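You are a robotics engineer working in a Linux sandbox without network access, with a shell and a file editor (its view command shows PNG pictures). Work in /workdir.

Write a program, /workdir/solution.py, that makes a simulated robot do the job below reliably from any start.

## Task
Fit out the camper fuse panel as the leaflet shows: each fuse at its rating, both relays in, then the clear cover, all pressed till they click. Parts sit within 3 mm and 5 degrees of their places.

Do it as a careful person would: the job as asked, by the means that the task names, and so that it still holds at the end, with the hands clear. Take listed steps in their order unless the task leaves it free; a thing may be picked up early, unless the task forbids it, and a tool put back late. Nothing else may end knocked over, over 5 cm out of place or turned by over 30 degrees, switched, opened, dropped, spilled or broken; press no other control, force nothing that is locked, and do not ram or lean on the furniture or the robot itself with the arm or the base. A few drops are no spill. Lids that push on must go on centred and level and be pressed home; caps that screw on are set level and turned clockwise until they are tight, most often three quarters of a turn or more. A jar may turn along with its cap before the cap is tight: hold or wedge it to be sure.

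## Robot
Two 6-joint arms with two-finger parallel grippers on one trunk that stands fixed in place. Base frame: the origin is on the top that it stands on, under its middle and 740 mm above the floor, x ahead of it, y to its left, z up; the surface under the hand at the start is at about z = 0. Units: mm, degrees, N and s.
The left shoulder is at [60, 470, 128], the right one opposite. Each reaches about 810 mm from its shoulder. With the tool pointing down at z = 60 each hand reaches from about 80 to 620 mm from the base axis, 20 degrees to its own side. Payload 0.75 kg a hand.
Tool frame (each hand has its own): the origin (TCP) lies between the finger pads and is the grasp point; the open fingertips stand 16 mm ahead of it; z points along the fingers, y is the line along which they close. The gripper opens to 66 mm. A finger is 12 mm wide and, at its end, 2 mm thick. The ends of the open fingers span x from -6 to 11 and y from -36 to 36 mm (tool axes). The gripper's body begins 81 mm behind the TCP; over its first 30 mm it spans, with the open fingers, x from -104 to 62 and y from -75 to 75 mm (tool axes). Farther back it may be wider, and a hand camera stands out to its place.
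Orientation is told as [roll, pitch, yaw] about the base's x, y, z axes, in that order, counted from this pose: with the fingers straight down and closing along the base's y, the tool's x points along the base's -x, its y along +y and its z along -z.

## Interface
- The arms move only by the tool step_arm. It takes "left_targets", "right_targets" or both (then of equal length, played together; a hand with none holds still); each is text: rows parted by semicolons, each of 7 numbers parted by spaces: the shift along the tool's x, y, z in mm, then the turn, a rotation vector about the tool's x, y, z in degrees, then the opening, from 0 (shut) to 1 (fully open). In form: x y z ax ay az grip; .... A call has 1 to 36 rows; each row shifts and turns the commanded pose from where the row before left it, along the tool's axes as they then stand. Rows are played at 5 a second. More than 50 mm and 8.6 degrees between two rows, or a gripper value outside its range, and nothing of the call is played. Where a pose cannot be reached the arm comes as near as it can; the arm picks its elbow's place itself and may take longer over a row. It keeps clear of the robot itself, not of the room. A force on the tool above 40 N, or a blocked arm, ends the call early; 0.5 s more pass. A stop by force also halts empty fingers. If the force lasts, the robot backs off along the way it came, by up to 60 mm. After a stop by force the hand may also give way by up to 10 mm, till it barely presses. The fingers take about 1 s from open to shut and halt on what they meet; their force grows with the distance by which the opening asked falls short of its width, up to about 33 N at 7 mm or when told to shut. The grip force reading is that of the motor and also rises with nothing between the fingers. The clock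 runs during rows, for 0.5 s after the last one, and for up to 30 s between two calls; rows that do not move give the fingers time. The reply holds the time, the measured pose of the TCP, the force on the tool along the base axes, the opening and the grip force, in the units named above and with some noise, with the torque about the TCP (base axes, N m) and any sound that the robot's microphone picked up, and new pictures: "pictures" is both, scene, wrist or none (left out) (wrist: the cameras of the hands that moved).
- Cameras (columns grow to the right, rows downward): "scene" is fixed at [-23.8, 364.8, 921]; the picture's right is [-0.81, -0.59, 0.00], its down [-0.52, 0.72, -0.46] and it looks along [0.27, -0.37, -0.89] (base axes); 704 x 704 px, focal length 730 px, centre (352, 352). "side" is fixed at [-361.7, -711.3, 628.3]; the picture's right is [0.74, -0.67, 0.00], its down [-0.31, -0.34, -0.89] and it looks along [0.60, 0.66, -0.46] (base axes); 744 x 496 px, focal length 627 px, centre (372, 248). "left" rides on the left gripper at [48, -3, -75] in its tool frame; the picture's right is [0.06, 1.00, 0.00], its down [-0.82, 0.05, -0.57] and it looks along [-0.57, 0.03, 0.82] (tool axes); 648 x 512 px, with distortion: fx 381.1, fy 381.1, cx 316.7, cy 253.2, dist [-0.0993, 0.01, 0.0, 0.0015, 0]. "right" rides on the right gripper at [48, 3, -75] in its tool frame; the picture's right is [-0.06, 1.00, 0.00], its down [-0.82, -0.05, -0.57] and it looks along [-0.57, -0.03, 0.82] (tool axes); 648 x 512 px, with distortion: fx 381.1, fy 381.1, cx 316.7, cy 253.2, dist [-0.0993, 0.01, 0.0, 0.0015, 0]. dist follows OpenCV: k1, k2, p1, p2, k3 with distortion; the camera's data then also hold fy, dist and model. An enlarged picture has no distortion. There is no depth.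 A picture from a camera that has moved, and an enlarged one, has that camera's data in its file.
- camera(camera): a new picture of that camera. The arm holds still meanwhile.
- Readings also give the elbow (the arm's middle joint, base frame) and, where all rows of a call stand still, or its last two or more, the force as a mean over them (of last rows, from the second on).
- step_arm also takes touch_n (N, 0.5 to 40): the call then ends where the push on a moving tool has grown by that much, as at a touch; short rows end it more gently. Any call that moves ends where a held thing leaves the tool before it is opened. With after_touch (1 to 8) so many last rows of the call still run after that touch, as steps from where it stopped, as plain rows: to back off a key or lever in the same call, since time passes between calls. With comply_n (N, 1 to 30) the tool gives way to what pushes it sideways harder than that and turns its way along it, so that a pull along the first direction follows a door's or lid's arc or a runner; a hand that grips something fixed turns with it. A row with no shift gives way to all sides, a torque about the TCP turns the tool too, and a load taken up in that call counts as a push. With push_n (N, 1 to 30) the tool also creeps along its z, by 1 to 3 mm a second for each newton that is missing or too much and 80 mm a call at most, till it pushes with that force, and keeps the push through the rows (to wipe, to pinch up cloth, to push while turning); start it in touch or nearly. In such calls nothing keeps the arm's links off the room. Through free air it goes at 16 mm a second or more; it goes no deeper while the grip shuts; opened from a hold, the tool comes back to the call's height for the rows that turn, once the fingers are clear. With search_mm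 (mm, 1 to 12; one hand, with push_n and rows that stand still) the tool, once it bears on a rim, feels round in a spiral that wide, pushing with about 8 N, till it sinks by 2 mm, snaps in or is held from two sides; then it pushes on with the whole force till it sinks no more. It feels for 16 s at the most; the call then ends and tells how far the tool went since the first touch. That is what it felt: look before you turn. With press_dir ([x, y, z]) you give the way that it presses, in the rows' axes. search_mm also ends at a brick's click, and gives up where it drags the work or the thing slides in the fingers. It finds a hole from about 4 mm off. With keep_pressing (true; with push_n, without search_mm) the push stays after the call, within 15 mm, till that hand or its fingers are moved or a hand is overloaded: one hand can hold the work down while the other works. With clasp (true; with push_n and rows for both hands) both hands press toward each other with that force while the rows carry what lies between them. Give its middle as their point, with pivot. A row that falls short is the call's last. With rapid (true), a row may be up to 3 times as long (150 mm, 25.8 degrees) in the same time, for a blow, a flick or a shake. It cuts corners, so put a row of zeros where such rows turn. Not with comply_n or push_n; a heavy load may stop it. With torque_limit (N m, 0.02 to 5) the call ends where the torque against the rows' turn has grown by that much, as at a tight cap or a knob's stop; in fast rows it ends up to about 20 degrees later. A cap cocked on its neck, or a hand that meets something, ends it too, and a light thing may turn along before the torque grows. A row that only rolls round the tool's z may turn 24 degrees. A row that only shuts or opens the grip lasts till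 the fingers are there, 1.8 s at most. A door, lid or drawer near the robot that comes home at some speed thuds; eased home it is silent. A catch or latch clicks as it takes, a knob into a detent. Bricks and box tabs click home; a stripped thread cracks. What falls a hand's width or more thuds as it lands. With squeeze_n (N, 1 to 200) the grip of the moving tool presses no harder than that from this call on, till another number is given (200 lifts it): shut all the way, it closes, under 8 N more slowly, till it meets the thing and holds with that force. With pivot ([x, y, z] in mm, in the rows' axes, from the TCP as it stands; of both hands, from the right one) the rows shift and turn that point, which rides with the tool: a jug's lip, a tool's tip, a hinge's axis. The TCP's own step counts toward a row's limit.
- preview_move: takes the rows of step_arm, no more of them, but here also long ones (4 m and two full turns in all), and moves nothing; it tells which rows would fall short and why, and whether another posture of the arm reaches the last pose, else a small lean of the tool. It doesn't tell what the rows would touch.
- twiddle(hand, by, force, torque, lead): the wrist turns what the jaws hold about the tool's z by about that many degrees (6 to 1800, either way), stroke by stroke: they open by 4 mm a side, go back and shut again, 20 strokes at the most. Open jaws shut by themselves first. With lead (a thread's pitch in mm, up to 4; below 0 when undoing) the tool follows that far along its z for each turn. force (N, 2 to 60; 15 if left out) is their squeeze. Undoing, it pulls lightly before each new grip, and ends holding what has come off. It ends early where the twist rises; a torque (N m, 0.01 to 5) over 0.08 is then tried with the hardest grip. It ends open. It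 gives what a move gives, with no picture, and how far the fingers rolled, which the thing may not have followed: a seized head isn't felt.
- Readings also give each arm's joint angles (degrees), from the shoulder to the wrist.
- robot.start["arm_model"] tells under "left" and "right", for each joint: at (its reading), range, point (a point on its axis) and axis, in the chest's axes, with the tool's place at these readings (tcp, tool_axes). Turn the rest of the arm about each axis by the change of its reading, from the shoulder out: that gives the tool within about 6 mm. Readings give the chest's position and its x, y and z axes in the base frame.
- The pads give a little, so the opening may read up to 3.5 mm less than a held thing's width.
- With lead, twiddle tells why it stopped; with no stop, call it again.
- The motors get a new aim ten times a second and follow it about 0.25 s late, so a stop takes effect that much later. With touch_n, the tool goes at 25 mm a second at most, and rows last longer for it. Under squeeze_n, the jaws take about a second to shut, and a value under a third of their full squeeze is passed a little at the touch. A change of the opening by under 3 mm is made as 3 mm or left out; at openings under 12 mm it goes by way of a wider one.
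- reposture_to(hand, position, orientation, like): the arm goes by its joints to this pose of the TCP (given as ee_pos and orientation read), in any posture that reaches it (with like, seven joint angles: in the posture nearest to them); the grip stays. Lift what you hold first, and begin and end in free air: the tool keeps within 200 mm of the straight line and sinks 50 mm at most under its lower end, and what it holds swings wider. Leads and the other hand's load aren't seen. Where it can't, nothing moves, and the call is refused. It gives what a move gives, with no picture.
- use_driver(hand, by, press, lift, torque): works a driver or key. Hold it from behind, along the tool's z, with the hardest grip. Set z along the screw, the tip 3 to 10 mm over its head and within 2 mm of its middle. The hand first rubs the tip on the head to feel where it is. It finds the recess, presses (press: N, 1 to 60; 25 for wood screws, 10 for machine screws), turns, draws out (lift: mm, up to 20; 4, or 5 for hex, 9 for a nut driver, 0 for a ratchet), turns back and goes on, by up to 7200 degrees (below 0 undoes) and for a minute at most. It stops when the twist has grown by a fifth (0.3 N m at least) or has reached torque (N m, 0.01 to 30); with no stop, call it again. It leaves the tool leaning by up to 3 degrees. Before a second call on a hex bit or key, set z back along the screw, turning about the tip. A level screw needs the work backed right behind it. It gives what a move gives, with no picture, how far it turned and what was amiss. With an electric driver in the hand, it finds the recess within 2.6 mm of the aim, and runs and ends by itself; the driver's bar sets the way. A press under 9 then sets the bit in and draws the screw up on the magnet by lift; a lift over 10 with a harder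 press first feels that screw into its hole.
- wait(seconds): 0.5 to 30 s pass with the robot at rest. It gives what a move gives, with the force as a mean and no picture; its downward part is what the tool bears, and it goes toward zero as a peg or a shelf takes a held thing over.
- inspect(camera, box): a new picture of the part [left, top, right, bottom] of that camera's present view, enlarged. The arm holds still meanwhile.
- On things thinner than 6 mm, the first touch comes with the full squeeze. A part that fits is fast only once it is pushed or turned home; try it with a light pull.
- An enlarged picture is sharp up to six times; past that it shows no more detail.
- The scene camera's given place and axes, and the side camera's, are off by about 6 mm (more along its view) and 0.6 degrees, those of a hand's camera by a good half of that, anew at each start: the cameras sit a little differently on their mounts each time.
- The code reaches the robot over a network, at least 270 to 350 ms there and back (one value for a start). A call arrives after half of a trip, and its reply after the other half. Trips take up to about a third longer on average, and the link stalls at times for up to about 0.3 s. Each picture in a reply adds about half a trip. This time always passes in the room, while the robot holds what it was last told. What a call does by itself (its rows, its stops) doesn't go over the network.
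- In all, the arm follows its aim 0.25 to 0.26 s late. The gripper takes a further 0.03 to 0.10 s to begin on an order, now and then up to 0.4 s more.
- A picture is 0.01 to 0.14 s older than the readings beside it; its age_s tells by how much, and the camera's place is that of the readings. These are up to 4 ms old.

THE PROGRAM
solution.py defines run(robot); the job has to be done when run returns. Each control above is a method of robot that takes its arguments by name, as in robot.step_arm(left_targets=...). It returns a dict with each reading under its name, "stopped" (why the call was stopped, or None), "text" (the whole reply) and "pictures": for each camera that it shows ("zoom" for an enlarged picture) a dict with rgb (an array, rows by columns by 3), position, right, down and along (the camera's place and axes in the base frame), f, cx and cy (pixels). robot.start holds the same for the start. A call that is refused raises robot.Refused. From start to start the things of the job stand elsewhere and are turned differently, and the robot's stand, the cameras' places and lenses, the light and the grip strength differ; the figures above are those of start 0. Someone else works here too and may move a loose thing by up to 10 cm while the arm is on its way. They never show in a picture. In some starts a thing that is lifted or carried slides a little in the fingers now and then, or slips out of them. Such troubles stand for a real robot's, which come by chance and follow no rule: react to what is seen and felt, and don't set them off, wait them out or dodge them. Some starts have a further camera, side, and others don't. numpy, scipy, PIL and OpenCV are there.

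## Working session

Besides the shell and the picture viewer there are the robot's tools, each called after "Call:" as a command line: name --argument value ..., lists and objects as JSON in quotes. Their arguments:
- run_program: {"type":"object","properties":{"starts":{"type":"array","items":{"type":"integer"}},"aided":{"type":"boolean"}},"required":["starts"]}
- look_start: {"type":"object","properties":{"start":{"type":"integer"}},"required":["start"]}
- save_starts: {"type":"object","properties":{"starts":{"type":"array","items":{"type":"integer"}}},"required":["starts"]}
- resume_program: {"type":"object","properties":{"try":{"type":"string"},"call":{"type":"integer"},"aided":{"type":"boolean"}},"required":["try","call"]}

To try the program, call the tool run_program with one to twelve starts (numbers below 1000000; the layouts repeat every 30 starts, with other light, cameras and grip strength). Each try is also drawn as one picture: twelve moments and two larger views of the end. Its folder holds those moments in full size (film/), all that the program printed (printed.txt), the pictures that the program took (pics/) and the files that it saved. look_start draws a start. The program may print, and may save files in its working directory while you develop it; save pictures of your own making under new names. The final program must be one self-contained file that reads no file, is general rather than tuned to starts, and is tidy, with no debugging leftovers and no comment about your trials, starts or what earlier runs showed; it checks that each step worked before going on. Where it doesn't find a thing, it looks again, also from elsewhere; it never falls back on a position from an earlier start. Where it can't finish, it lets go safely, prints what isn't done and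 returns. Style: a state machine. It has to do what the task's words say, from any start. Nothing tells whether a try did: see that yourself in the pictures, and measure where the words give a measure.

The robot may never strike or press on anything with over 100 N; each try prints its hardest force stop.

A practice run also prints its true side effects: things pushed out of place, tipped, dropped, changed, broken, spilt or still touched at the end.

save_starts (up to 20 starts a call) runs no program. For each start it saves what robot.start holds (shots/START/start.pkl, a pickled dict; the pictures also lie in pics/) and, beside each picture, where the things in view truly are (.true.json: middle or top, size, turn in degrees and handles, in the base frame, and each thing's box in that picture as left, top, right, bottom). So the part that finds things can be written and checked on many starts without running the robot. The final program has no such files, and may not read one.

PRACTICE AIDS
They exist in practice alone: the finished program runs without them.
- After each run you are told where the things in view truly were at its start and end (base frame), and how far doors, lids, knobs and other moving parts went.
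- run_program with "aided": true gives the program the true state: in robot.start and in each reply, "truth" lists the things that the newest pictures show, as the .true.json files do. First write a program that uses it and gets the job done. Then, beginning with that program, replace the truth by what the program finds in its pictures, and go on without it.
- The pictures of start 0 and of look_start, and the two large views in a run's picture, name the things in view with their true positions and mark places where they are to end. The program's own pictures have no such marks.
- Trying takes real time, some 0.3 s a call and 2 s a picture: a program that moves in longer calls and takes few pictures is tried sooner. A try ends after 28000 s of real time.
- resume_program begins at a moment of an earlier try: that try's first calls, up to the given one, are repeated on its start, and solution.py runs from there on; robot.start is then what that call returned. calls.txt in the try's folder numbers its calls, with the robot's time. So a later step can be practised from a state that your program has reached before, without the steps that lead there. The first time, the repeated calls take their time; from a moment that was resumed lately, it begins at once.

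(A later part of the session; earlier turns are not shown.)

```bash
cd /workdir; grep -c "#### DROP" runs/052_start*/log.txt | tr '\n' ' '; echo; python sm.py 052 | sed 's/<<EXC \([A-Za-z]*\)[^>]*>>/<\1>/g' | grep -E '^==|GAVE' | cut -c1-1100; python sm.py 052_start46 | sed 's/<<EXC \([A-Za-z]*\)[^>]*>>/<\1>/g' | grep "^50 A\|^cover\|STOP" | cut -c1-700
```

```text
runs/052_start31/log.txt:4 runs/052_start32/log.txt:4 runs/052_start41/log.txt:2 runs/052_start43/log.txt:3 runs/052_start45/log.txt:2 runs/052_start46/log.txt:5 runs/052_start47/log.txt:2 runs/052_start49/log.txt:4 runs/052_start51/log.txt:3 runs/052_start52/log.txt:2 
== 052_start31
== 052_start32
== 052_start41
cover t=1153: LOC541 q.91 r0>0/0.0 PIC543 q.94 #### DROP [ 429. -130.  125.] <Halted> REC557 LOC558 q.63 r-20>-20/1.2 PIC560 q.48 LOC570 q.72 r10>10/4.8 PIC572 q.79 LOC583 q.74 r10>10/4.9 PIC585 q.91 LOC595 q.74 r0>0/8.0 PIC597 q.93 LOC607 q.55 LOC609 q.66 q.39 q.65 q.47 q.60 q.39 r0>0/8.7 PIC611 q.94 short LOC622 q.58 r0>0/6.7 PIC624 short q.92 short LOC634 q.55 r0>0/8.4 PIC636 q.92 LOC642 q.55 LOC644 q.69 r0>0/8.8 PIC646 q.81 short LOC657 q.76 r0>0/8.0 PIC659 short q.73 LOC669 q.68 q.40 q.66 q.45 q.61 q.48 SUR671 LOC690 q.50 LOC693 q.66 r0>0/8.8 PIC695 q.93 short LOC705 q.55 LOC707 q.70 q.45 q.68 q.51 q.62 q.39 DRA709 LOC718 q.73 r20>20/6.8 PIC720 q.94 short LOC732 q.72 r0>0/6.7 PIC734 q.94 LOC743 q.85 r10>10/0.9 PIC745 short q.60 LOC756 q.64 r0>0/8.7 PIC758 q.93 LOC764 q.68 q.69 q.68 q.69 q.66 q.43 r0>0/12.0 PIC766 q.92 short LOC778 q.68 q.58 q.68 q.67 q.67 q.44 FIN780 #### GAVE UP cover
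== 052_start43
== 052_start45
40 A fuse t=528: LOC222 q.85 l20>20/0.5 PIC224 short #### DROP [197. 106. 108.] <Halted> REC239 LOC240 q.00 LOC242 q.00 SUR244 LOC263 q.00 LOC267 q.00 SUR269 LOC288 SUR288 LOC307 SUR307 LOC326 SUR326 LOC345 SUR345 LOC364 SUR364 LOC383 <Halted> REC384 FIN386 #### GAVE UP 40 A fuse
== 052_start46
== 052_start47
== 052_start49
== 052_start51
cover t=1269: LOC571 q.88 r0>0/0.0 PIC573 q.97 #### DROP [406. -60. 120.] <Halted> REC587 LOC588 q.25 LOC590 q.83 SUR592 LOC611 q.93 r20>20/8.2 PIC613 q.28 !again LOC616 short q.85 r-20>-20/1.7 PIC619 q.81 INS632 t/o seek(1.3,-2.3,z32.5) t/o seek(-7.6,-7.7,z29.6) STOP <Halted> REC659 slip(3d,5mm) INS663 t/o seek(-7.6,-5.7,z29.9) t/o seek(-3.4,-7.5,z7.7) !held t/o seek(-4.5,-7.2,z8.7) !held t/o seek(0.1,0.5,z7.3) !held t/o seek(-3.5,-3.4,z9.2) !held t/o seek(2.3,-4.4,z6.4) !held PUT714 !held SET717 LOC727 q.90 r0>0/0.0 PIC729 q.91 INS740 t/o seek(-1.6,4.4,z31.7) t/o seek(-4.2,7.9,z31.2) t/o seek(-2.9,3.6,z30.4) t/o seek(-0.7,0.6,z30.2) PUT777 SET780 short LOC794 q.89 r0>0/0.0 PIC796 q.90 slip(2d,11mm) INS807 t/o seek(-1.2,2.8,z31.6) t/o seek(-2.1,4.4,z31.3) t/o seek(-4.3,11.8,z30.8) t/o seek(-4.5,-1.2,z30.0) slip(2d,3mm) PUT845 short SET849 LOC861 q.89 r-20>-20/0.5 PIC863 q.89 INS874 t/o seek(-0.3,-7.0,z30.3) slip(1d,3mm) t/o seek(3.3,-2.9,z29.7) slip(2d,3mm) t/o seek(3.0,-5.5,z29.5) slip(1d,3mm) PUT903 short SET907 LOC919 q.82 r20>20/0.5 PIC921 q.83 INS933 t/o seek(3.5,3.1,z29.4) t/o
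== 052_start52
50 A fuse t=442: LOC198 q.91 l-10>-10/0.1 PIC200 INS212 slip(4d,1mm) seek(-0.8,0.0,z5.9) PRE228 snap h-0.4/F25
20 A fuse t=537: LOC244 q.92 l-10>-10/0.2 PIC246 short #### DROP [324. 113. 117.] <Halted> REC262 LOC263 q.00 LOC265 q.00 SUR267 LOC286 q.80 l45>-45/2.5 PIC290 short LOC301 q.91 l-35>55/2.7 PIC303 slip(4d,1mm) INS318 !held seek(0.1,-1.8,z5.8) STOP <Halted> REC331 STOP SUR332 LOC352 q.00 LOC354 q.00 LOC356 q.00 LOC358 q.00 LOC360 q.92 PRE362 snap h0.9/F25
cover t=1678: LOC747 q.94 r0>0/0.0 PIC749 q.94 #### DROP [ 351. -396.  101.] <Halted> REC760 LOC761 q.93 r0>0/0.0 PIC763 q.94 INS775 snap seek(0.3,-0.4,z-0.7) PRE785 h0.1/F22
```

```bash
cd /workdir && ls && wc -l src/*.py && diff -rq src src_bak7; grep -n "SEEK\|PRESS\|error=" src/*.py
```

```text
base.py
dev.py
dev_old.py
e.py
e1.py
e2.py
e_drop.py
ed.py
lib.py
m1.py
m2.py
m3.py
m4.py
m5.py
mk.sh
p1.py
p10.py
p11.py
p2.py
p3.py
p4.py
p5.py
p6.py
p7.py
p8.py
p9.py
pics
reg.pkl
reg.py
rel.pkl
runs
shots
show.py
sm.py
solution.py
src
src_bak1
src_bak2
src_bak3
src_bak4
src_bak5
src_bak6
src_bak7
start0
t1.py
t10.py
t11.py
t12.py
t13.py
t14.py
t15.py
t16.py
t17.py
t18.py
t19.py
t2.py
t20.py
t21.py
t22.py
t23.py
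t24.py
t25.py
t26.py
t27.py
t28.py
t29.py
t3.py
t30.py
t31.py
t32.py
t33.py
t34.py
t35.py
t36.py
t37.py
t38.py
t39.py
t4.py
t40.py
t41.py
t42.py
t43.py
t44.py
t45.py
t46.py
t47.py
t48.py
t49.py
t4b.py
t5.py
t50.py
t51.py
t52.py
t53.py
t54.py
t55.py
t56.py
t57.py
t58.py
t59.py
t6.py
t60.py
t61.py
t62.py
t63.py
t64.py
t65.py
t66.py
t67.py
t68.py
t69.py
t7.py
t70.py
t71.py
t72.py
t73.py
t74.py
t75.py
t76.py
t77.py
t78.py
t79.py
t8.py
t9.py
v
    77 src/a_geom.py
   148 src/b_view.py
   134 src/c_panel.py
   212 src/d_shape.py
    67 src/e_colour.py
    42 src/f_parts.py
   310 src/g_find.py
    78 src/h_kin.py
   267 src/i_arm.py
    38 src/j_room.py
   162 src/k_bench.py
   218 src/l_plan.py
   128 src/m_moves.py
   458 src/n_job.py
  2339 total
src/n_job.py:14:PRESSES = [(14, 0), (20, 0), (23, 0), (25, 3), (26, -3), (27, 5), (28, -5), (29, 7), (30, -7),
src/n_job.py:380:            print("     SEEK", error, "tip", apply(arm.pose @ self.grip.hold, (0, 0, -shape.pin_length)) - seat[:3, 3])
src/n_job.py:410:        for force, sway in PRESSES:
src/n_job.py:417:        print("     PRESS height", height, "clicks", self.clicks() - self.clicks_before)
```

```bash
cd /workdir && cat src/n_job.py
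```

```text
# ---------------------------------------------------------------------------
# The job, as a state machine: each state is a method that names the next one
# ---------------------------------------------------------------------------
# Overview poses: x, the distance out to the arm's side, and tilt.
SURVEY_POSES = {"left": [(325, 170, 12), (240, 170, 0), (200, 170, -20)],
                "right": [(325, 420, 12), (240, 420, 0), (200, 420, -20),
                          (200, 130, -20), (240, 130, 0), (325, 130, 12)]}
# Views of the panel, as for the left arm: yaw, tilt, where along the panel, distance.
PANEL_VIEWS = [(0, 20, 20, 230), (60, -15, 60, 220), (-70, 25, 30, 200), (-90, 0, 50, 230)]
# Where the pins are set down, from the socket's middle, try by try.
AIMS = [(0, 0), (0, 0), (2.3, 0), (-2.3, 0), (0, 2.3), (0, -2.3)]
# Pushes on a part till it clicks: the force down, and the force that rocks it along the row.
PRESSES = [(14, 0), (20, 0), (23, 0), (25, 3), (26, -3), (27, 5), (28, -5), (29, 7), (30, -7),
           (31, 7), (32, -7), (33, 0), (34, 0)]
# How often a state may be entered for one part before the job is given up.
MOST_VISITS = {"survey": 7, "calibrate": 3, "locate": 30, "plan": 18, "drag": 6, "insert": 7,
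               "press": 9, "recover": 8}


class Dropped(Exception):
    """The part is no longer in the hand."""


class Job:
    def __init__(self, robot):
        self.robot = robot
        self.arms = [Arm(robot, side) for side in ("left", "right")]
        self.bench = Bench(self.arms)
        self.arm = None
        self.part = self.bench.parts[0]
        self.plan_made = self.grip = None
        self.views, self.failed_lines = [], []
        self.calibrated = self.stale = False
        self.clicks_before = 0
        self.visits = collections.Counter()

    def run(self, state="start"):
        while state != "done":
            self.visits[state] += 1
            if self.visits[state] > MOST_VISITS.get(state, 20):
                state = "finish"
            state = self.step(state)
        for part in self.bench.parts:
            if not part.fitted:
                print("Not done:", part.name)

    def step(self, state):
        try:
            return getattr(self, state)()
        except (Halted, Dropped, self.robot.Refused, np.linalg.LinAlgError):
            return {"finish": "leave", "leave": "done"}.get(state, "recover")

    # --- shared moves ------------------------------------------------------
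    def go(self, target):
        """Moves the working arm, and makes sure that what it carries is still there."""
        held = self.part if self.grip else None
        load = apply(self.grip.hold, held.shape.hull) if held else None
        travel(self.arm, target, self.bench.blocks(without=held), load)
        self.check_grip()

    def slide(self, target, step=8.0):
        if self.arm.move(target, step)["stopped"]:
            raise Halted
        self.check_grip()

    def withdraw(self, target):
        """Goes from a touch back into free air."""
        if self.arm.move(target, 6, learn=False)["stopped"]:
            raise Halted
        self.arm.anchor()
        self.arm.settle(target, 12)
        self.check_grip()

    def has_dropped(self):
        return self.grip is not None and self.arm.width < self.grip.width - 6

    def check_grip(self):
        if self.has_dropped():
            raise Dropped

    def park(self):
        self.go(tool_pose((300, self.arm.linkage.shoulder[1], 280), 0))

    def use(self, arm):
        if self.arm not in (None, arm):
            self.park()
        self.arm = arm

    def go_to_view(self, point, distance, yaws=range(0, 360, 30)):
        """Brings a hand's camera to look at a point, not along a line that has just failed."""
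        def poses(arm):
            aims = [aimed(arm, point, distance + more, yaw, tilt)
                    for yaw in yaws for tilt in (0, 15, -15, 30) for more in (0, -25)]
            return [pose for pose in aims if all(angle_between(point - apply(pose, EYE), line) > 20
                                                 for line in self.failed_lines[-2:])]
        found = nearest_pose(self.arms, self.arm, poses, self.bench.blocks(), 66, 12)
        if found:
            self.use(found[0])
            self.arm.opening = FULL_OPENING
            self.go(found[1])
        return found is not None

    def sight_panel(self, view, guess, reach):
        """Notes how this hand's camera sees the panel, and gives its pose; None if it doesn't."""
        track = None if guess is None else pick_out_panel(view, guess, reach)
        if track is not None:
            view.arm.sightings.append(sighting(view, track[0], track[2]))
        return track and track[0]

    def look_at(self, pose):
        """A close picture of the part, which is believed to have this pose."""
        shape = self.part.shape
        return self.arm.look() if shape is COVER else self.arm.look(shape.centre(pose), 35)

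    def measure_hold(self):
        """Sees how the part sits between the fingers."""
        arm, part = self.arm, self.part
        view = self.look_at(arm.pose @ self.grip.hold)
        hold = find_held(view, part.colour, part.shape, self.grip.hold)
        if hold is not None:
            self.grip = Grip(hold, self.grip.width, spare=9)
        return hold is not None

    def can_place(self, pose):
        planner = Planner(self.bench, self.arms, self.arm, self.part)
        return planner.strain(self.arm, self.grip, shift(z=4) @ pose, -SLACK) < np.inf

    def bring_over(self, pose):
        """Carries the part to above a pose; False if it has slid so that it can't be put there."""
        for _ in range(3):
            if not self.can_place(pose):
                return False
            before = self.grip.hold
            self.go(shift(z=30) @ self.grip.tool(pose))
            self.measure_hold()
            if alike(self.grip.hold, before, 12, 20):
                break
        return self.can_place(pose)

    def clicks(self):
        return sum(arm.clicks for arm in self.arms)

    def has_clicked(self):
        return self.clicks() > self.clicks_before

    def let_go(self):
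        arm = self.arm
        arm.push(2)
        self.part.pose = arm.pose @ self.grip.hold
        deeper = max(0.0, PAD[2] - self.part.shape.centre(self.grip.hold)[2])
        opening, self.grip = self.grip.opening, None
        arm.grip(opening, 3)
        self.withdraw(arm.pose @ shift(z=-STAND_OFF - deeper))

    # --- states ------------------------------------------------------------
    def start(self):
        for self.arm in reversed(self.arms):
            self.slide(shift(x=-25, z=max(0, 270 - self.arm.pose[2, 3])) @ self.arm.pose, 25)
            self.arm.anchor()
            if self.arm is not self.arms[0]:
                self.park()
        return "survey"

    def survey(self):
        """Takes pictures that together show the whole bench."""
        self.views = []
        for arm in sorted(self.arms, key=lambda arm: arm is not self.arm):
            self.use(arm)
            arm.opening = FULL_OPENING
            outward = np.sign(arm.linkage.shoulder[1])
            sway = 25 * (self.visits["survey"] % 3 - 1)
            for x, y, tilt in SURVEY_POSES[arm.side]:
                self.go(tool_pose((x, outward * y + sway, 315), 0, tilt))
                self.views.append(arm.look())
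        return "read" if self.calibrated else "calibrate"

    def calibrate(self):
        """Finds the panel, and learns from views of it what each arm's readings are off by."""
        bench = self.bench
        for arm in self.arms:
            own = [view for view in self.views if view.arm is arm]
            arm.bench_colour, arm.sightings = bench_colour(own), []
            arm.find_fingers(own)
        for view in self.views:
            view.arm.place_view(view)
        tracks = (self.sight_panel(view, panel_guess(view), 25) for view in reversed(self.views))
        seen = next((pose for pose in tracks if pose is not None), None)
        if seen is None:
            return "survey"
        bench.panel = calibrate(self.arms, flat(*seen[:2, 3], yaw_of(seen)))
        bench.find_leaflet([view.arm.place_view(view) for view in self.views])
        for arm in sorted(self.arms, key=lambda arm: arm is not self.arm):
            self.use(arm)
            outward = np.sign(arm.linkage.shoulder[1])
            for yaw, tilt, along, distance in PANEL_VIEWS:
                poses = [aimed(arm, apply(bench.panel, (0, outward * (along + more), DECK_Z)),
                               distance, outward * yaw, tilt) for more in (0, 40, 80, 120)]
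                poses = [pose for pose in poses if awkwardness(arm, pose) < np.inf
                         and bench.blocks().room_for(pose, hand_points(66)) > 25]
                if not poses:
                    continue
                self.go(poses[0])
                self.views.append(arm.look())
                if self.sight_panel(self.views[-1], bench.panel, 30 if arm.sightings else 50) is not None:
                    bench.panel = calibrate(self.arms, bench.panel)
        for arm in self.arms:
            arm.sightings = []
        for view in self.views:
            self.sight_panel(view.arm.place_view(view), bench.panel, 20)
        bench.panel = calibrate(self.arms, bench.panel)
        self.calibrated = all(len(arm.sightings) >= 2 for arm in self.arms)
        return "read" if self.calibrated else "survey"

    def read(self):
        self.bench.read([view.arm.place_view(view) for view in self.views])
        self.views, self.stale = [], False
        return "locate"

    def locate(self):
        """Looks closely at the part that is next."""
        part, shape = self.part, self.part.shape
        if part.pose is None:
            return "survey"
        centre, quality = shape.centre(part.pose), 0.0
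        if shape is COVER:
            if self.go_to_view(centre, 290, [yaw_of(part.pose) + turn for turn in
                                             (0, 180, 25, -25, 155, 205)]):
                view = self.bench.hide_pale(self.arm.look())
                pose, quality = find_cover(view, part.pose, self.bench.support)
        elif self.go_to_view(centre, 170):
            view = self.bench.hide_fitted(self.arm.look(centre, 48))
            if shape is RELAY:  # the cover is much of its colour
                view = view.without(self.bench.parts[-1].pose, COVER.points)
            pose, quality = find_part(view, part.colour, shape, centre, 28, self.bench.support)
        if quality > (0.55 if self.visits["survey"] < 2 else 0.45):
            self.bench.confirm(part, pose)
            self.failed_lines = []
            in_socket = self.bench.in_socket(part, pose) and self.visits["press"] % 6 != 3
            return "press" if in_socket else "plan"
        self.failed_lines.append(centre - apply(self.arm.pose, EYE))
        if len(self.failed_lines) % 2:  # glare may hide it from one side
            return "locate"
        if self.stale or not part.other_places:
            return "survey"
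        assign_places([part], part.other_places)
        return "locate"

    def plan(self):
        self.plan_made = Planner(self.bench, self.arms, self.arm, self.part).plan()
        if self.plan_made:
            return "pick"
        if not self.visits["survey"]:
            return "survey"
        upright = self.part.shape is not COVER and self.part.pose[2, 2] > 0.9
        wedged = self.visits["drag"] > 2 and not self.visits["put_off"]
        return "put_off" if upright or wedged else "drag"

    def put_off(self):
        """Leaves the part till the others of its kind, which may be in its way, are fitted."""
        part, parts = self.part, self.bench.parts
        last = [other for other in parts if other.shape is part.shape and not other.fitted][-1]
        if last is part or part.put_off:
            return "survey"
        parts.remove(part)
        parts.insert(parts.index(last) + 1, part)
        part.put_off = True
        return "next_part"

    def drag(self):
        """Draws the part out of a tight spot, with the tips of the shut fingers on its top."""
        part, blocks = self.part, self.bench.blocks(without=self.part)
        top = np.r_[part.shape.centre(part.pose)[:2], apply(part.pose, part.shape.points)[:, 2].max()]
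        tools = touching(top, range(0, 360, 30), (0, 15, -15, 30, -30))
        for way in Planner(self.bench, self.arms, self.arm, part).ways_out():
            clear = [tool for tool in tools if all(
                blocks.room_for(shift(*(share * way)) @ tool, hand_points(0)) > 0 for share in (0.3, 0.6))]
            found = nearest_pose(self.arms, self.arm, lambda arm: [
                tool for tool in clear if awkwardness(arm, shift(*way) @ tool) < np.inf], blocks, 0, 0)
            if found:
                break
        else:
            return "put_off"
        arm, tool = found
        self.use(arm)
        arm.opening, self.stale = 0, True
        self.go(shift(z=STAND_OFF) @ tool)
        descent = Descent(arm, tool, fingertip(tool))
        descent.touch(-1.5)
        arm.push(6, descent.point)
        arm.move(shift(*(way + (descent.height - 3) * UP)) @ tool, 4, learn=False)
        self.withdraw(shift(z=STAND_OFF) @ arm.pose)
        part.pose, part.other_places = shift(*way) @ part.pose, []
        return "locate"

    def pick(self):
        part, shape, grip = self.part, self.part.shape, self.plan_made.grip
        self.use(self.plan_made.arm)
        arm = self.arm
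        arm.opening, self.stale = grip.opening, True
        part.misses.append((arm, grip.tool(part.pose)))
        self.go(grip.tool(part.pose) @ shift(z=-STAND_OFF))
        if shape is not COVER:
            pose = find_again(self.look_at(part.pose), part.colour, shape, part.pose)
        elif self.bench.in_socket(part, part.pose):
            pose = part.pose
        else:
            pose = find_again(self.bench.hide_pale(arm.look()), part.colour, shape, part.pose)
        if pose is None:
            return "locate"
        expected, part.pose = part.pose, pose
        if not alike(pose, expected, 12, 8):
            return "plan"
        tool = grip.tool(pose)
        self.slide(tool @ shift(z=-22))
        arm.settle(tool @ shift(z=-22), 2.5)
        self.slide(tool, 4)
        if alike(arm.pose, tool, 7.5, 10) and arm.settle(tool) < 4:
            hold = inv(arm.pose) @ pose
            arm.grip(0, 6, squeeze_n=28 if shape is COVER else 200)
            if abs(arm.width - grip.width + 1) < 4:
                self.grip = Grip(centred(shape, hold), grip.width, spare=9)
                if self.measure_hold():
                    part.misses.pop()
                    self.withdraw(shift(z=STAND_OFF) @ arm.pose)
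                    return "carry"
        self.grip = None
        arm.grip(grip.opening, 3)
        self.slide(arm.pose @ shift(z=-STAND_OFF))
        return "locate"

    def carry(self):
        """Brings the part over its place, and sees whether it has slid on the way."""
        self.measure_hold()
        if not self.bring_over(self.plan_made.target):
            return "put_aside"
        return "insert" if self.plan_made.final else "set_down"

    def put_aside(self):
        """Plans to set the part down wherever the present grip allows."""
        part, failed = self.part, self.plan_made
        part.pose = self.arm.pose @ self.grip.hold
        planner = Planner(self.bench, self.arms, self.arm, part)
        plan = planner.by_station([(0.0, self.arm, self.grip)], Plan(), 2 * TOPPLE)
        if plan is None:
            return "insert"
        part.misses.append((self.arm, failed.grip.tool(failed.target)))
        self.plan_made = plan
        return "set_down" if self.bring_over(plan.target) else "put_aside"

    def set_down(self):
        part, rest = self.part, self.plan_made.target
        foot = apply(inv(rest), part.shape.centre(rest) * [1, 1, 0])
        descent = Descent(self.arm, self.grip.tool(rest), apply(self.grip.hold, foot))
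        descent.touch()
        self.arm.push(7)
        self.let_go()
        part.pose, part.other_places = rest, []
        return "locate"

    def insert(self):
        """Feels the part into its socket, far enough for it to stand by itself."""
        arm, part, shape = self.arm, self.part, self.part.shape
        view = arm.look().without(arm.pose @ self.grip.hold, shape.all_points)
        track = track_panel(view, self.bench.panel, 5, (1, 1, 1, 3, 3, 3))
        seat = self.bench.seat_for(part, arm.pose @ self.grip.hold, track and track[0])
        self.clicks_before = self.clicks()
        first_hold = self.grip.hold
        for _ in AIMS:
            entry = seat @ shift(*AIMS[self.visits["aim"] % len(AIMS)], shape.travel)
            self.visits["aim"] += 1
            tip = apply(self.grip.hold, (0, 0, -shape.pin_length))
            descent = Descent(arm, self.grip.tool(entry), tip)
            descent.touch(1.5)
            arm.seek(3, 10)
            self.check_grip()
            if shape is not COVER:  # down on the panel, its edges are seen too poorly
                self.measure_hold()
            error = twist(inv(seat) @ arm.pose @ self.grip.hold)
            print("     SEEK", error, "tip", apply(arm.pose @ self.grip.hold, (0, 0, -shape.pin_length)) - seat[:3, 3])
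            if self.has_clicked() or self.bench.in_socket(part, arm.pose @ self.grip.hold):
                self.let_go()
                return "press"
            self.withdraw(shift(z=24) @ descent.target)
            if shape is COVER:
                self.measure_hold()
            if not (self.can_place(seat) and alike(self.grip.hold, first_hold, 7, 45)):
                break
        return "put_aside"

    def press(self):
        """Presses the part home with the tips of the shut fingers."""
        part, shape = self.part, self.part.shape
        seat = self.bench.panel @ part.seat
        along = (0, 70, -70)[(self.visits["press"] - 1) % 3] if shape is COVER else 0
        poses = touching(apply(seat, (0, along, shape.high[2] + 30)),
                         (yaw_of(seat) + 90, yaw_of(seat) - 90), (0, 10, -10, 20, -20))
        found = nearest_pose(self.arms, self.arm, lambda arm: poses, self.bench.blocks(without=part), 0, 0)
        if found is None:
            return "finish"
        arm, above = found
        self.use(arm)
        arm.opening = 0
        self.go(above)
        arm.grip(0, 2)
        proud = np.clip(part.pose[2, 3] - seat[2, 3], 1, shape.travel)
        descent = Descent(arm, shift(z=proud - 30) @ above, fingertip(above))
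        descent.touch()
        middle = descent.offset
        for force, sway in PRESSES:
            clicked = self.has_clicked()
            aside = 3 * (middle - descent.offset) * [1, 1, 0] + seat[:3, 1] * sway * (not clicked)
            stopped = arm.push(22 if clicked else force, descent.point, aside)["stopped"]
            if stopped or clicked or descent.height + proud < -4:
                break
        height, clicked = descent.height + proud, self.has_clicked()
        print("     PRESS height", height, "clicks", self.clicks() - self.clicks_before)
        arm.push(0)
        self.withdraw(above)
        if abs(height) < (2 if clicked else 0.8):
            part.pose, part.fitted = seat, True
            return "next_part"
        if height < -4:
            return "survey"
        part.pose = shift(z=height) @ seat
        return "press" if self.visits["press"] % 3 else "plan" if shape is COVER else "locate"

    def next_part(self):
        self.visits.clear()
        self.part = next((part for part in self.bench.parts if not part.fitted), None)
        return "locate" if self.part else "finish"

    def recover(self):
        """After a stop or a drop: up and away, then on from what is seen."""
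        arm, part = self.arm, self.part
        arm.move(shift(z=45) @ arm.pose, learn=False)
        arm.anchor()
        if not self.has_dropped():
            return "carry" if self.grip else "survey"
        pose, self.grip = arm.pose @ self.grip.hold, None
        fall = part.shape.foot(pose) - self.bench.support(part.shape.centre(pose))
        part.pose, part.other_places = shift(z=-fall) @ pose, []
        return "locate"

    def finish(self):
        """Sets down what may still be in the hand."""
        if self.grip and self.put_aside() == "set_down":
            self.set_down()
        return "leave"

    def leave(self):
        self.grip, self.arm.opening = None, FULL_OPENING
        self.park()
        return "done"


def run(robot):
    Job(robot).run()
```

```bash
cd /workdir && cat src/m_moves.py
```

```text
# ---------------------------------------------------------------------------
# Getting about
# ---------------------------------------------------------------------------
RELUCTANCE = [0.1, 2.0, 0.1, 0.5, 0.1, 0.1]  # to use a joint for fine moves
# Ways round obstacles: how far the hand rises, and how far it draws back to its shoulder.
DETOURS = [(0, 0), (30, 0), (65, 0), (65, 60), (120, 0), (120, 90), (190, 60), (150, 180), (230, 180)]


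def joint_path(arm, stops, pace):
    """Joint readings, one for each row, that ease from each stop to the next."""
    path = []
    for a, b in zip(stops, stops[1:]):
        way = twist(inv(arm.linkage.pose(a)) @ arm.linkage.pose(b))
        rows = max(abs(b - a).max() / 4.5, norm(way[:3]) / 4.5, norm(way[3:]) / 24) / pace
        count = int(rows + 1.5 * min(rows, 1)) + 1
        path += [a + (b - a) * (1 - np.cos(np.pi * i / count)) / 2 for i in range(1, count + 1)]
    return path


def path_room(arm, path, blocks, points):
    """The least room to spare along a path; less is asked for near its ends."""
    poses = [arm.true_pose(q) for q in path]
    room = []
    for q, pose in zip(path, poses):
        elbow, wrist = arm.linkage.chain(q)[1][2:4]
        forearm = np.linspace(elbow, wrist, 6)
        room.append(min(blocks.room_for(pose, points), blocks.gaps(forearm).min() - 35))
    places = np.array([pose[:3, 3] for pose in poses])
    wanted = np.min([np.full(len(path), 15.0)] + [
        room[end] - 1 + 0.25 * norm(places - places[end], axis=1) for end in (0, -1)], axis=0)
    return (room - wanted).min()


def travel(arm, target, blocks, load=None):
    """Takes the hand, and the points of its load, to a pose by a way that is clear."""
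    points = hand_points(int(max(arm.width, arm.opening)))
    if load is not None:
        points = np.vstack([points, np.c_[load, np.zeros(len(load))]])
    first, last = arm.q, arm.joints_for(target, strict=False)
    best = (-np.inf, None)
    for rise, back in DETOURS:
        stops = [first]
        for pose in (arm.pose, target) if rise else ():
            inward = (arm.linkage.shoulder - pose[:3, 3]) * [1, 1, 0]
            via = shift(*(inward / norm(inward) * min(back, norm(inward) - 200) + rise * UP)) @ pose
            stops.append(arm.joints_for(via, strict=False, longest=592))
        if any(q[4] < 5 for q in stops[1:]):
            continue
        path = joint_path(arm, stops + [last], 1.0 if load is None else 0.75)
        room = path_room(arm, [first] + path, blocks, points)
        if room > best[0]:
            best = (room, path)
        if room >= 0:
            break
    if arm.follow(best[1], hold=2)["stopped"] or arm.adrift or arm.settle(target, 12) > 20:
        raise Halted


def aimed(arm, point, distance, yaw, tilt):
    """The tool pose from which the hand's camera sees a point clear of the fingers."""
    tool = tool_pose((0, 0, 0), yaw, tilt)
    camera = tool @ arm.camera
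    ray = camera[:3, :3] @ (0, -0.36, 1)
    return shift(*(point - camera[:3, 3] - ray / norm(ray) * distance)) @ tool


def touching(point, yaws, tilts):
    """Tool poses that have the lowest point of the shut fingers here."""
    poses = [tool_pose(point, yaw, tilt) for yaw in yaws for tilt in tilts]
    return [pose @ shift(*-fingertip(pose)) for pose in poses]


def nearest_pose(arms, active, poses_for, blocks, opening, room):
    """Of some tool poses, the arm and pose that are easiest to get to; None if there are none."""
    best = (np.inf, None)
    for arm in arms:
        for tool in poses_for(arm):
            cost = awkwardness(arm, tool)
            if cost < best[0]:
                cost += abs(arm.joints_for(tool) - arm.q).max() / 150 if arm is active else 1.5
                if cost < best[0] and blocks.room_for(tool, hand_points(opening)) > room:
                    best = (cost, (arm, tool))
    return best[1]


class Descent:
    """Brings a point of the tool straight down onto its place.

    The joints stick and slip, so the command is only ever shifted by what is still missing.
    """

    def __init__(self, arm, target, point):
        self.arm, self.target, self.point = arm, target, point

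    @property
    def offset(self):
        return apply(self.arm.pose, self.point) - apply(self.target, self.point)

    @property
    def height(self):
        return self.offset[2]

    def nudge(self, way, turn):
        """Shifts the command so as to move the point this way and turn the tool by this much."""
        arm = self.arm
        tool, places, axes = arm.linkage.chain(arm.q)
        levers = np.cross(axes, apply(tool, self.point) - places)
        motion = np.vstack([np.radians(levers.T), 0.5 * axes.T, np.diag(RELUCTANCE)])
        turns = np.linalg.lstsq(motion, np.r_[way, 0.5 * turn, np.zeros(6)], rcond=None)[0]
        if arm.send([arm.linkage.pose(arm.angles(arm.command) + turns)], 1)["stopped"]:
            raise Halted

    def touch(self, lowest=0.6):
        """Lowers the point till it is at this height over its place, or something stops it."""
        arm = self.arm
        for height in (22, 12) if self.height < 22 else (12,):
            if arm.move(shift(z=height) @ self.target, 5)["stopped"]:
                raise Halted
        unloaded, unspent = arm.force[2], 0.0
        for _ in range(16):
            before = self.offset
            if before[2] < lowest or unspent > 7 or (unspent > 2 and arm.force[2] > max(unloaded, 2) + 8):
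                break
            step = 2.5 if before[2] > 6 else 1.5
            self.nudge(np.r_[-0.7 * before[:2], -step], 0.3 * rotvec(self.target @ inv(arm.pose)))
            sunk = before[2] - self.height
            unspent = max(0.0, unspent + step - 2 * sunk)
```

```bash
cd /workdir && cat src/k_bench.py src/j_room.py src/f_parts.py
```

```text
# ---------------------------------------------------------------------------
# What is known of the bench
# ---------------------------------------------------------------------------
class Bench:
    def __init__(self, arms):
        self.panel = self.leaflet = self.wood = None
        self.holders = []
        self.parts = parts_in_order()
        self.spare = Part("spare fuse", "purple", FUSE, None)
        self.robot_blocks = [(np.eye(4), (-48, -48, 0), (48, 48, 75)),
                             (np.eye(4), (-25, -25, 0), (25, 25, 1000))]
        self.robot_blocks += [(shift(*arm.linkage.shoulder[:2]), (-110, -105, 0), (105, 105, 25))
                              for arm in arms]

    def blocks(self, without=None):
        found = [(np.eye(4), (-2000, -2000, -200), (2000, 2000, 0))] + self.robot_blocks
        if self.panel is not None:
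            found += [(self.panel, low, high) for low, high in PANEL_BOXES]
        if self.leaflet is not None:
            found += [(self.leaflet @ LEAFLET_SLOPE, (-4, -218, 0), (10, 218, 302)),
                      (self.leaflet, (110, -218, 0), (200, 218, 215))]
        found += [(pose, shape.low, shape.high) for shape, pose in self.holders]
        for part in self.parts + [self.spare]:
            if part is without or part.pose is None:
                continue
            shape = part.shape
            if part.rough and shape is not COVER:
                half = 11 if shape is FUSE else 20
                found.append((flat(*part.pose[:2, 3], 0), (-half, -half, 0), (half, half, 44)))
            else:
                found.append((part.pose, shape.all_points.min(axis=0), shape.high))
        return Blocks(found)

    def support(self, point):
        """The height of the bench, a holder or the panel under a point."""
        tops = [(self.panel, low, high) for low, high in PANEL_BOXES[:2]]
        tops += [(pose, shape.low, shape.high) for shape, pose in self.holders]
        heights = [0.0]
        for pose, low, high in tops:
            local = apply(inv(pose), point)[:2]
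            if (local > low[:2]).all() and (local < high[:2]).all():
                heights.append(high[2])
        return max(heights)

    def is_bare(self, points):
        """Whether bare wood was seen under all these points."""
        return map_values(self.wood, points).min() > 0

    def seat_for(self, part, pose, panel=None):
        """Of a part's seated poses, the one that is turned most like this pose."""
        seat = (self.panel if panel is None else panel) @ part.seat
        return max((seat @ twin for twin in part.shape.twins),
                   key=lambda other: np.trace((inv(other) @ pose)[:3, :3]))

    def in_socket(self, part, pose):
        error = twist(inv(self.seat_for(part, pose)) @ pose)
        highest = error[5] + (part.shape is COVER) * COVER.high[1] * abs(np.radians(error[0]))
        return (norm(error[:3]) < 12 and norm(error[3:5]) < (9 if part.shape is COVER else 5.5)
                and -4 < error[5] and highest < part.shape.travel - 3)

    def confirm(self, part, pose):
        """Takes a part's pose as seen from close by; what was thought to be there too is elsewhere."""
        part.pose, part.rough = pose, False
        taken = Blocks([(pose, part.shape.all_points.min(axis=0), part.shape.high)])
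        for other in self.parts + [self.spare]:
            if other.rough and other.pose is not None and COVER not in (part.shape, other.shape):
                if taken.gaps(np.r_[other.pose[:2, 3], part.shape.centre(pose)[2]][None])[0] < 3:
                    assign_places([other], other.other_places)

    def hide_fitted(self, view):
        for part in self.parts:
            if part.fitted:
                view.hide(part.pose, part.shape.points, 4)
        return view

    def hide_pale(self, view):
        """Marks the things that could be taken for the cover."""
        view.hide(self.panel, LABEL, 4)
        if self.leaflet is not None:
            view.hide(self.leaflet, LEAFLET_POINTS, 8)
        return self.hide_fitted(view)

    def find_leaflet(self, views):
        score, pose = spot_area(bench_map(views, "white", 0), np.array([0, -212]),
                                np.array([30, 212]), range(-42, 43, 3))
        if score > 0.25:
            self.leaflet = pose

    def read(self, views):
        """Finds where the loose things are in pictures that together show the bench."""
        for view in views:
            for pose, low, high in self.robot_blocks[:1] + self.robot_blocks[2:]:
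                view.hide(pose, corners(low, high), 3)
            view.hide(self.panel, LABEL, 4)
            self.hide_fitted(view)
        self.find_leaflet(views)
        for view in views:
            self.hide_pale(view)
        self.wood = blur(bench_map(views, "wood", 0), 2)
        self.find_holders(views)
        self.find_loose_parts(views)

    def outline(self):
        """For each cell of the map, whether it lies within the bench's top."""
        wood = cv2.morphologyEx((self.wood > 0.3).astype(np.uint8), cv2.MORPH_OPEN, disc(8))
        return stencil(wood.shape[::-1], [np.argwhere(wood)[:, ::-1]] if wood.any() else []) > 0

    def find_holders(self, views):
        """Fits both holders to the brown areas, in the order that suits them best."""
        brown = cv2.morphologyEx(bench_map(views, "brown", 18), cv2.MORPH_CLOSE, disc(4))
        cells = np.stack(np.meshgrid(MAP_X, MAP_Y, [10.0], indexing="ij"), -1).reshape(-1, 3)
        best = -np.inf
        for shapes in itertools.permutations((FUSE_HOLDER, RELAY_HOLDER)):
            rest, holders, total = brown.copy(), [], 0.0
            for shape in shapes:
                score, pose = spot_area(rest, shape.low[:2], shape.high[:2], range(0, 180, 3))
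                if score > 0.3:
                    holders.append((shape, pose))
                    total += score * shape.size[1]
                    rest[Blocks([(pose, shape.low, shape.high)]).gaps(cells).reshape(rest.shape) < 5] = -1
            if total > best:
                best, self.holders = total, holders

    def filled_slots(self, views):
        """The places on the fuse holder at which something stands, whatever its colour."""
        brown = blur(bench_map(views, "brown", 30), 2)
        slots = [apply(pose, (0, y, 30)) for shape, pose in self.holders if shape is FUSE_HOLDER
                 for y in range(-100, 101, 40)]
        return [slot for slot in slots if map_values(brown, slot[None])[0] < 0.4]

    def find_loose_parts(self, views):
        cover = self.parts[-1]
        if not cover.fitted:
            clear = np.where(self.outline(), bench_map(views, "clear", 20), np.float32(-0.5))
            score, pose = spot_area(clear, COVER.low[:2], COVER.high[:2], range(0, 180, 3))
            cover.pose, cover.rough = pose if score > 0.25 else None, True
        fuses, relays = ([part for part in self.parts + [self.spare]
                          if part.shape is shape and not part.fitted] for shape in (FUSE, RELAY))
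        patches = {fuse: spot_patches(views, fuse.colour, 8, 30) for fuse in fuses}
        claimed = [place for found in patches.values() for place in self.ranked(found)[:1]]
        glaring = [(0.06, slot) for slot in self.filled_slots(views)
                   if all(norm(slot - place) > 20 for place in claimed)]
        for fuse in fuses:
            assign_places([fuse], self.ranked(patches[fuse] + glaring))
        views = [view.without(cover.pose, COVER.points) for view in views]
        assign_places(relays, self.ranked(spot_patches(views, "grey", 12, 18)))

    def ranked(self, patches):
        """The patches' places: a loose part is likely on a holder, not on the panel or far from it."""
        def odds(patch):
            score, place = patch
            score *= {0: 1, HOLDER_Z: 2}.get(self.support(place), 0.3)
            return score / (1 + (norm(place[:2] - self.panel[:2, 3]) / 330) ** 6)
        return [place for _, place in sorted(patches, key=odds, reverse=True)]


def assign_places(parts, places):
    """Gives like parts the likeliest places, and keeps the next few in reserve."""
    for part, place in zip(parts, places + [None] * len(parts)):
        part.pose = None if place is None else part.shape.placed(np.eye(4), place)
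        part.rough, part.other_places = True, places[len(parts):][:3]

# ---------------------------------------------------------------------------
# Keeping clear: the hand as points, and what stands in the room as blocks
# ---------------------------------------------------------------------------
# Sections of a finger: z, its x from and to, its thickness, and the room it is given.
FINGER_SECTIONS = [(16, -3, 11.5, 2, 0), (10, -6, 12, 4.7, 0), (2, -8, 13, 8.2, 0.5),
                   (-8, -11, 14, 12.5, 1), (-20, -16, 16, 18, 2), (-35, -22, 18, 24, 3),
                   (-52, -28, 22, 32, 4), (-68, -35, 22, 40, 5)]


@functools.lru_cache(maxsize=None)
def hand_points(opening):
    """Points on the hand in the tool's axes, each with the room it needs as a fourth number."""
    fingers = [(x, side * (opening / 2 + y), z, room)
               for z, back, front, thickness, room in FINGER_SECTIONS for side in (-1, 1)
               for x in np.linspace(back, front, 3) for y in (0, thickness)]
    body = np.vstack([surface_points((-104, -75, -111), (62, 75, -81), 31),
                      surface_points((-104, -35, -160), (62, 35, -130), 60),
                      surface_points((-35, -35, -235), (35, 35, -190), 80)])
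    return np.vstack([fingers, np.c_[body, np.full(len(body), 7.0)]])


class Blocks:
    """Obstacles, each given by a pose and its low and high corner."""

    def __init__(self, blocks):
        poses, low, high = (np.array(column, float) for column in zip(*blocks))
        self.turns = poses[:, :3, :3]
        self.middles = poses[:, :3, 3] + np.einsum("nij,nj->ni", self.turns, (low + high) / 2)
        self.halves = (high - low) / 2

    def gaps(self, points):
        """Each point's distance from the nearest block; below 0 inside one."""
        beyond = abs((points - self.middles[:, None]) @ self.turns) - self.halves[:, None]
        return (norm(np.maximum(beyond, 0), axis=2) + np.minimum(beyond.max(axis=2), 0)).min(0)

    def room_for(self, pose, points):
        return (self.gaps(apply(pose, points[:, :3])) - points[:, 3]).min()

# ---------------------------------------------------------------------------
# The things on the bench
# ---------------------------------------------------------------------------
FUSE = Shape([((-14, -3.72, 0), (14, 3.72, 20), 0.5), ((-14.5, -4.45, 18.8), (14.5, 4.45, 21.4), 1.0)],
             [((x - 4, -0.4, -12.7), (x + 4, 0.4, 0)) for x in (-8.35, 8.35)])
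RELAY = Shape([((-14, -14, 0), (14, 14, 25), 1.6)],
              [((x - a, y - b, -11), (x + a, y + b, 0)) for x, y, kind in RELAY_PINS
               for a, b in [(3.15, 0.4) if kind == 1 else (0.4, 3.15)]],
              mark=np.array([(0.45, -5.9, 25), (0.45, 5.9, 25), (9.5, 0, 25)]))
COVER = Shape([((-23.2, -126.2, 0), (23.2, 126.2, 40), 1.0)])
HOLDER_Z = 20.0
FUSE_HOLDER = Shape([((-30, -125, 0), (30, 125, HOLDER_Z), 0.0)])
RELAY_HOLDER = Shape([((-30, -65, 0), (30, 65, HOLDER_Z), 0.0)])
# The leaflet stands as a tent; its origin is the middle of its front foot.
LEAFLET_POINTS = np.array([(x, y, z) for y in (-212, 212) for x, z in ((0, 0), (193, 0), (133, 265))])
LEAFLET_SLOPE = frame((0, 26.6, 0))
PANEL_BOXES = [((-42, -131, 0), (28, 131, LABEL_Z)), ((-20, -123, 0), (20, 123, DECK_Z)),
               ((28, -30, 0), (42, 112, 15)), ((-13, -152, 0), (13, 152, 8))]


class Part:
    """Something to be fitted; `seat` is its pose in the panel's axes when it is home."""

    def __init__(self, name, colour, shape, seat):
        self.name, self.colour, self.shape, self.seat = name, colour, shape, seat
        self.pose = None
        self.rough = True
        self.fitted = self.put_off = False
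        self.other_places = []
        self.rests = []
        self.misses = []


def parts_in_order():
    """The leaflet's steps: 30, 50, 20, 60 and 40 A along the row, the relays, the cover."""
    ratings = [(30, "green"), (50, "red"), (20, "yellow"), (60, "blue"), (40, "orange")]
    fuses = [Part(f"{amps} A fuse", colour, FUSE, shift(0, y, DECK_Z))
             for (amps, colour), y in zip(ratings, FUSE_Y)]
    relays = [Part(f"{nth} relay", "grey", RELAY, shift(0, y, DECK_Z))
              for nth, y in zip(("first", "second"), RELAY_Y)]
    return fuses + relays + [Part("cover", "clear", COVER, shift(z=LABEL_Z))]
```

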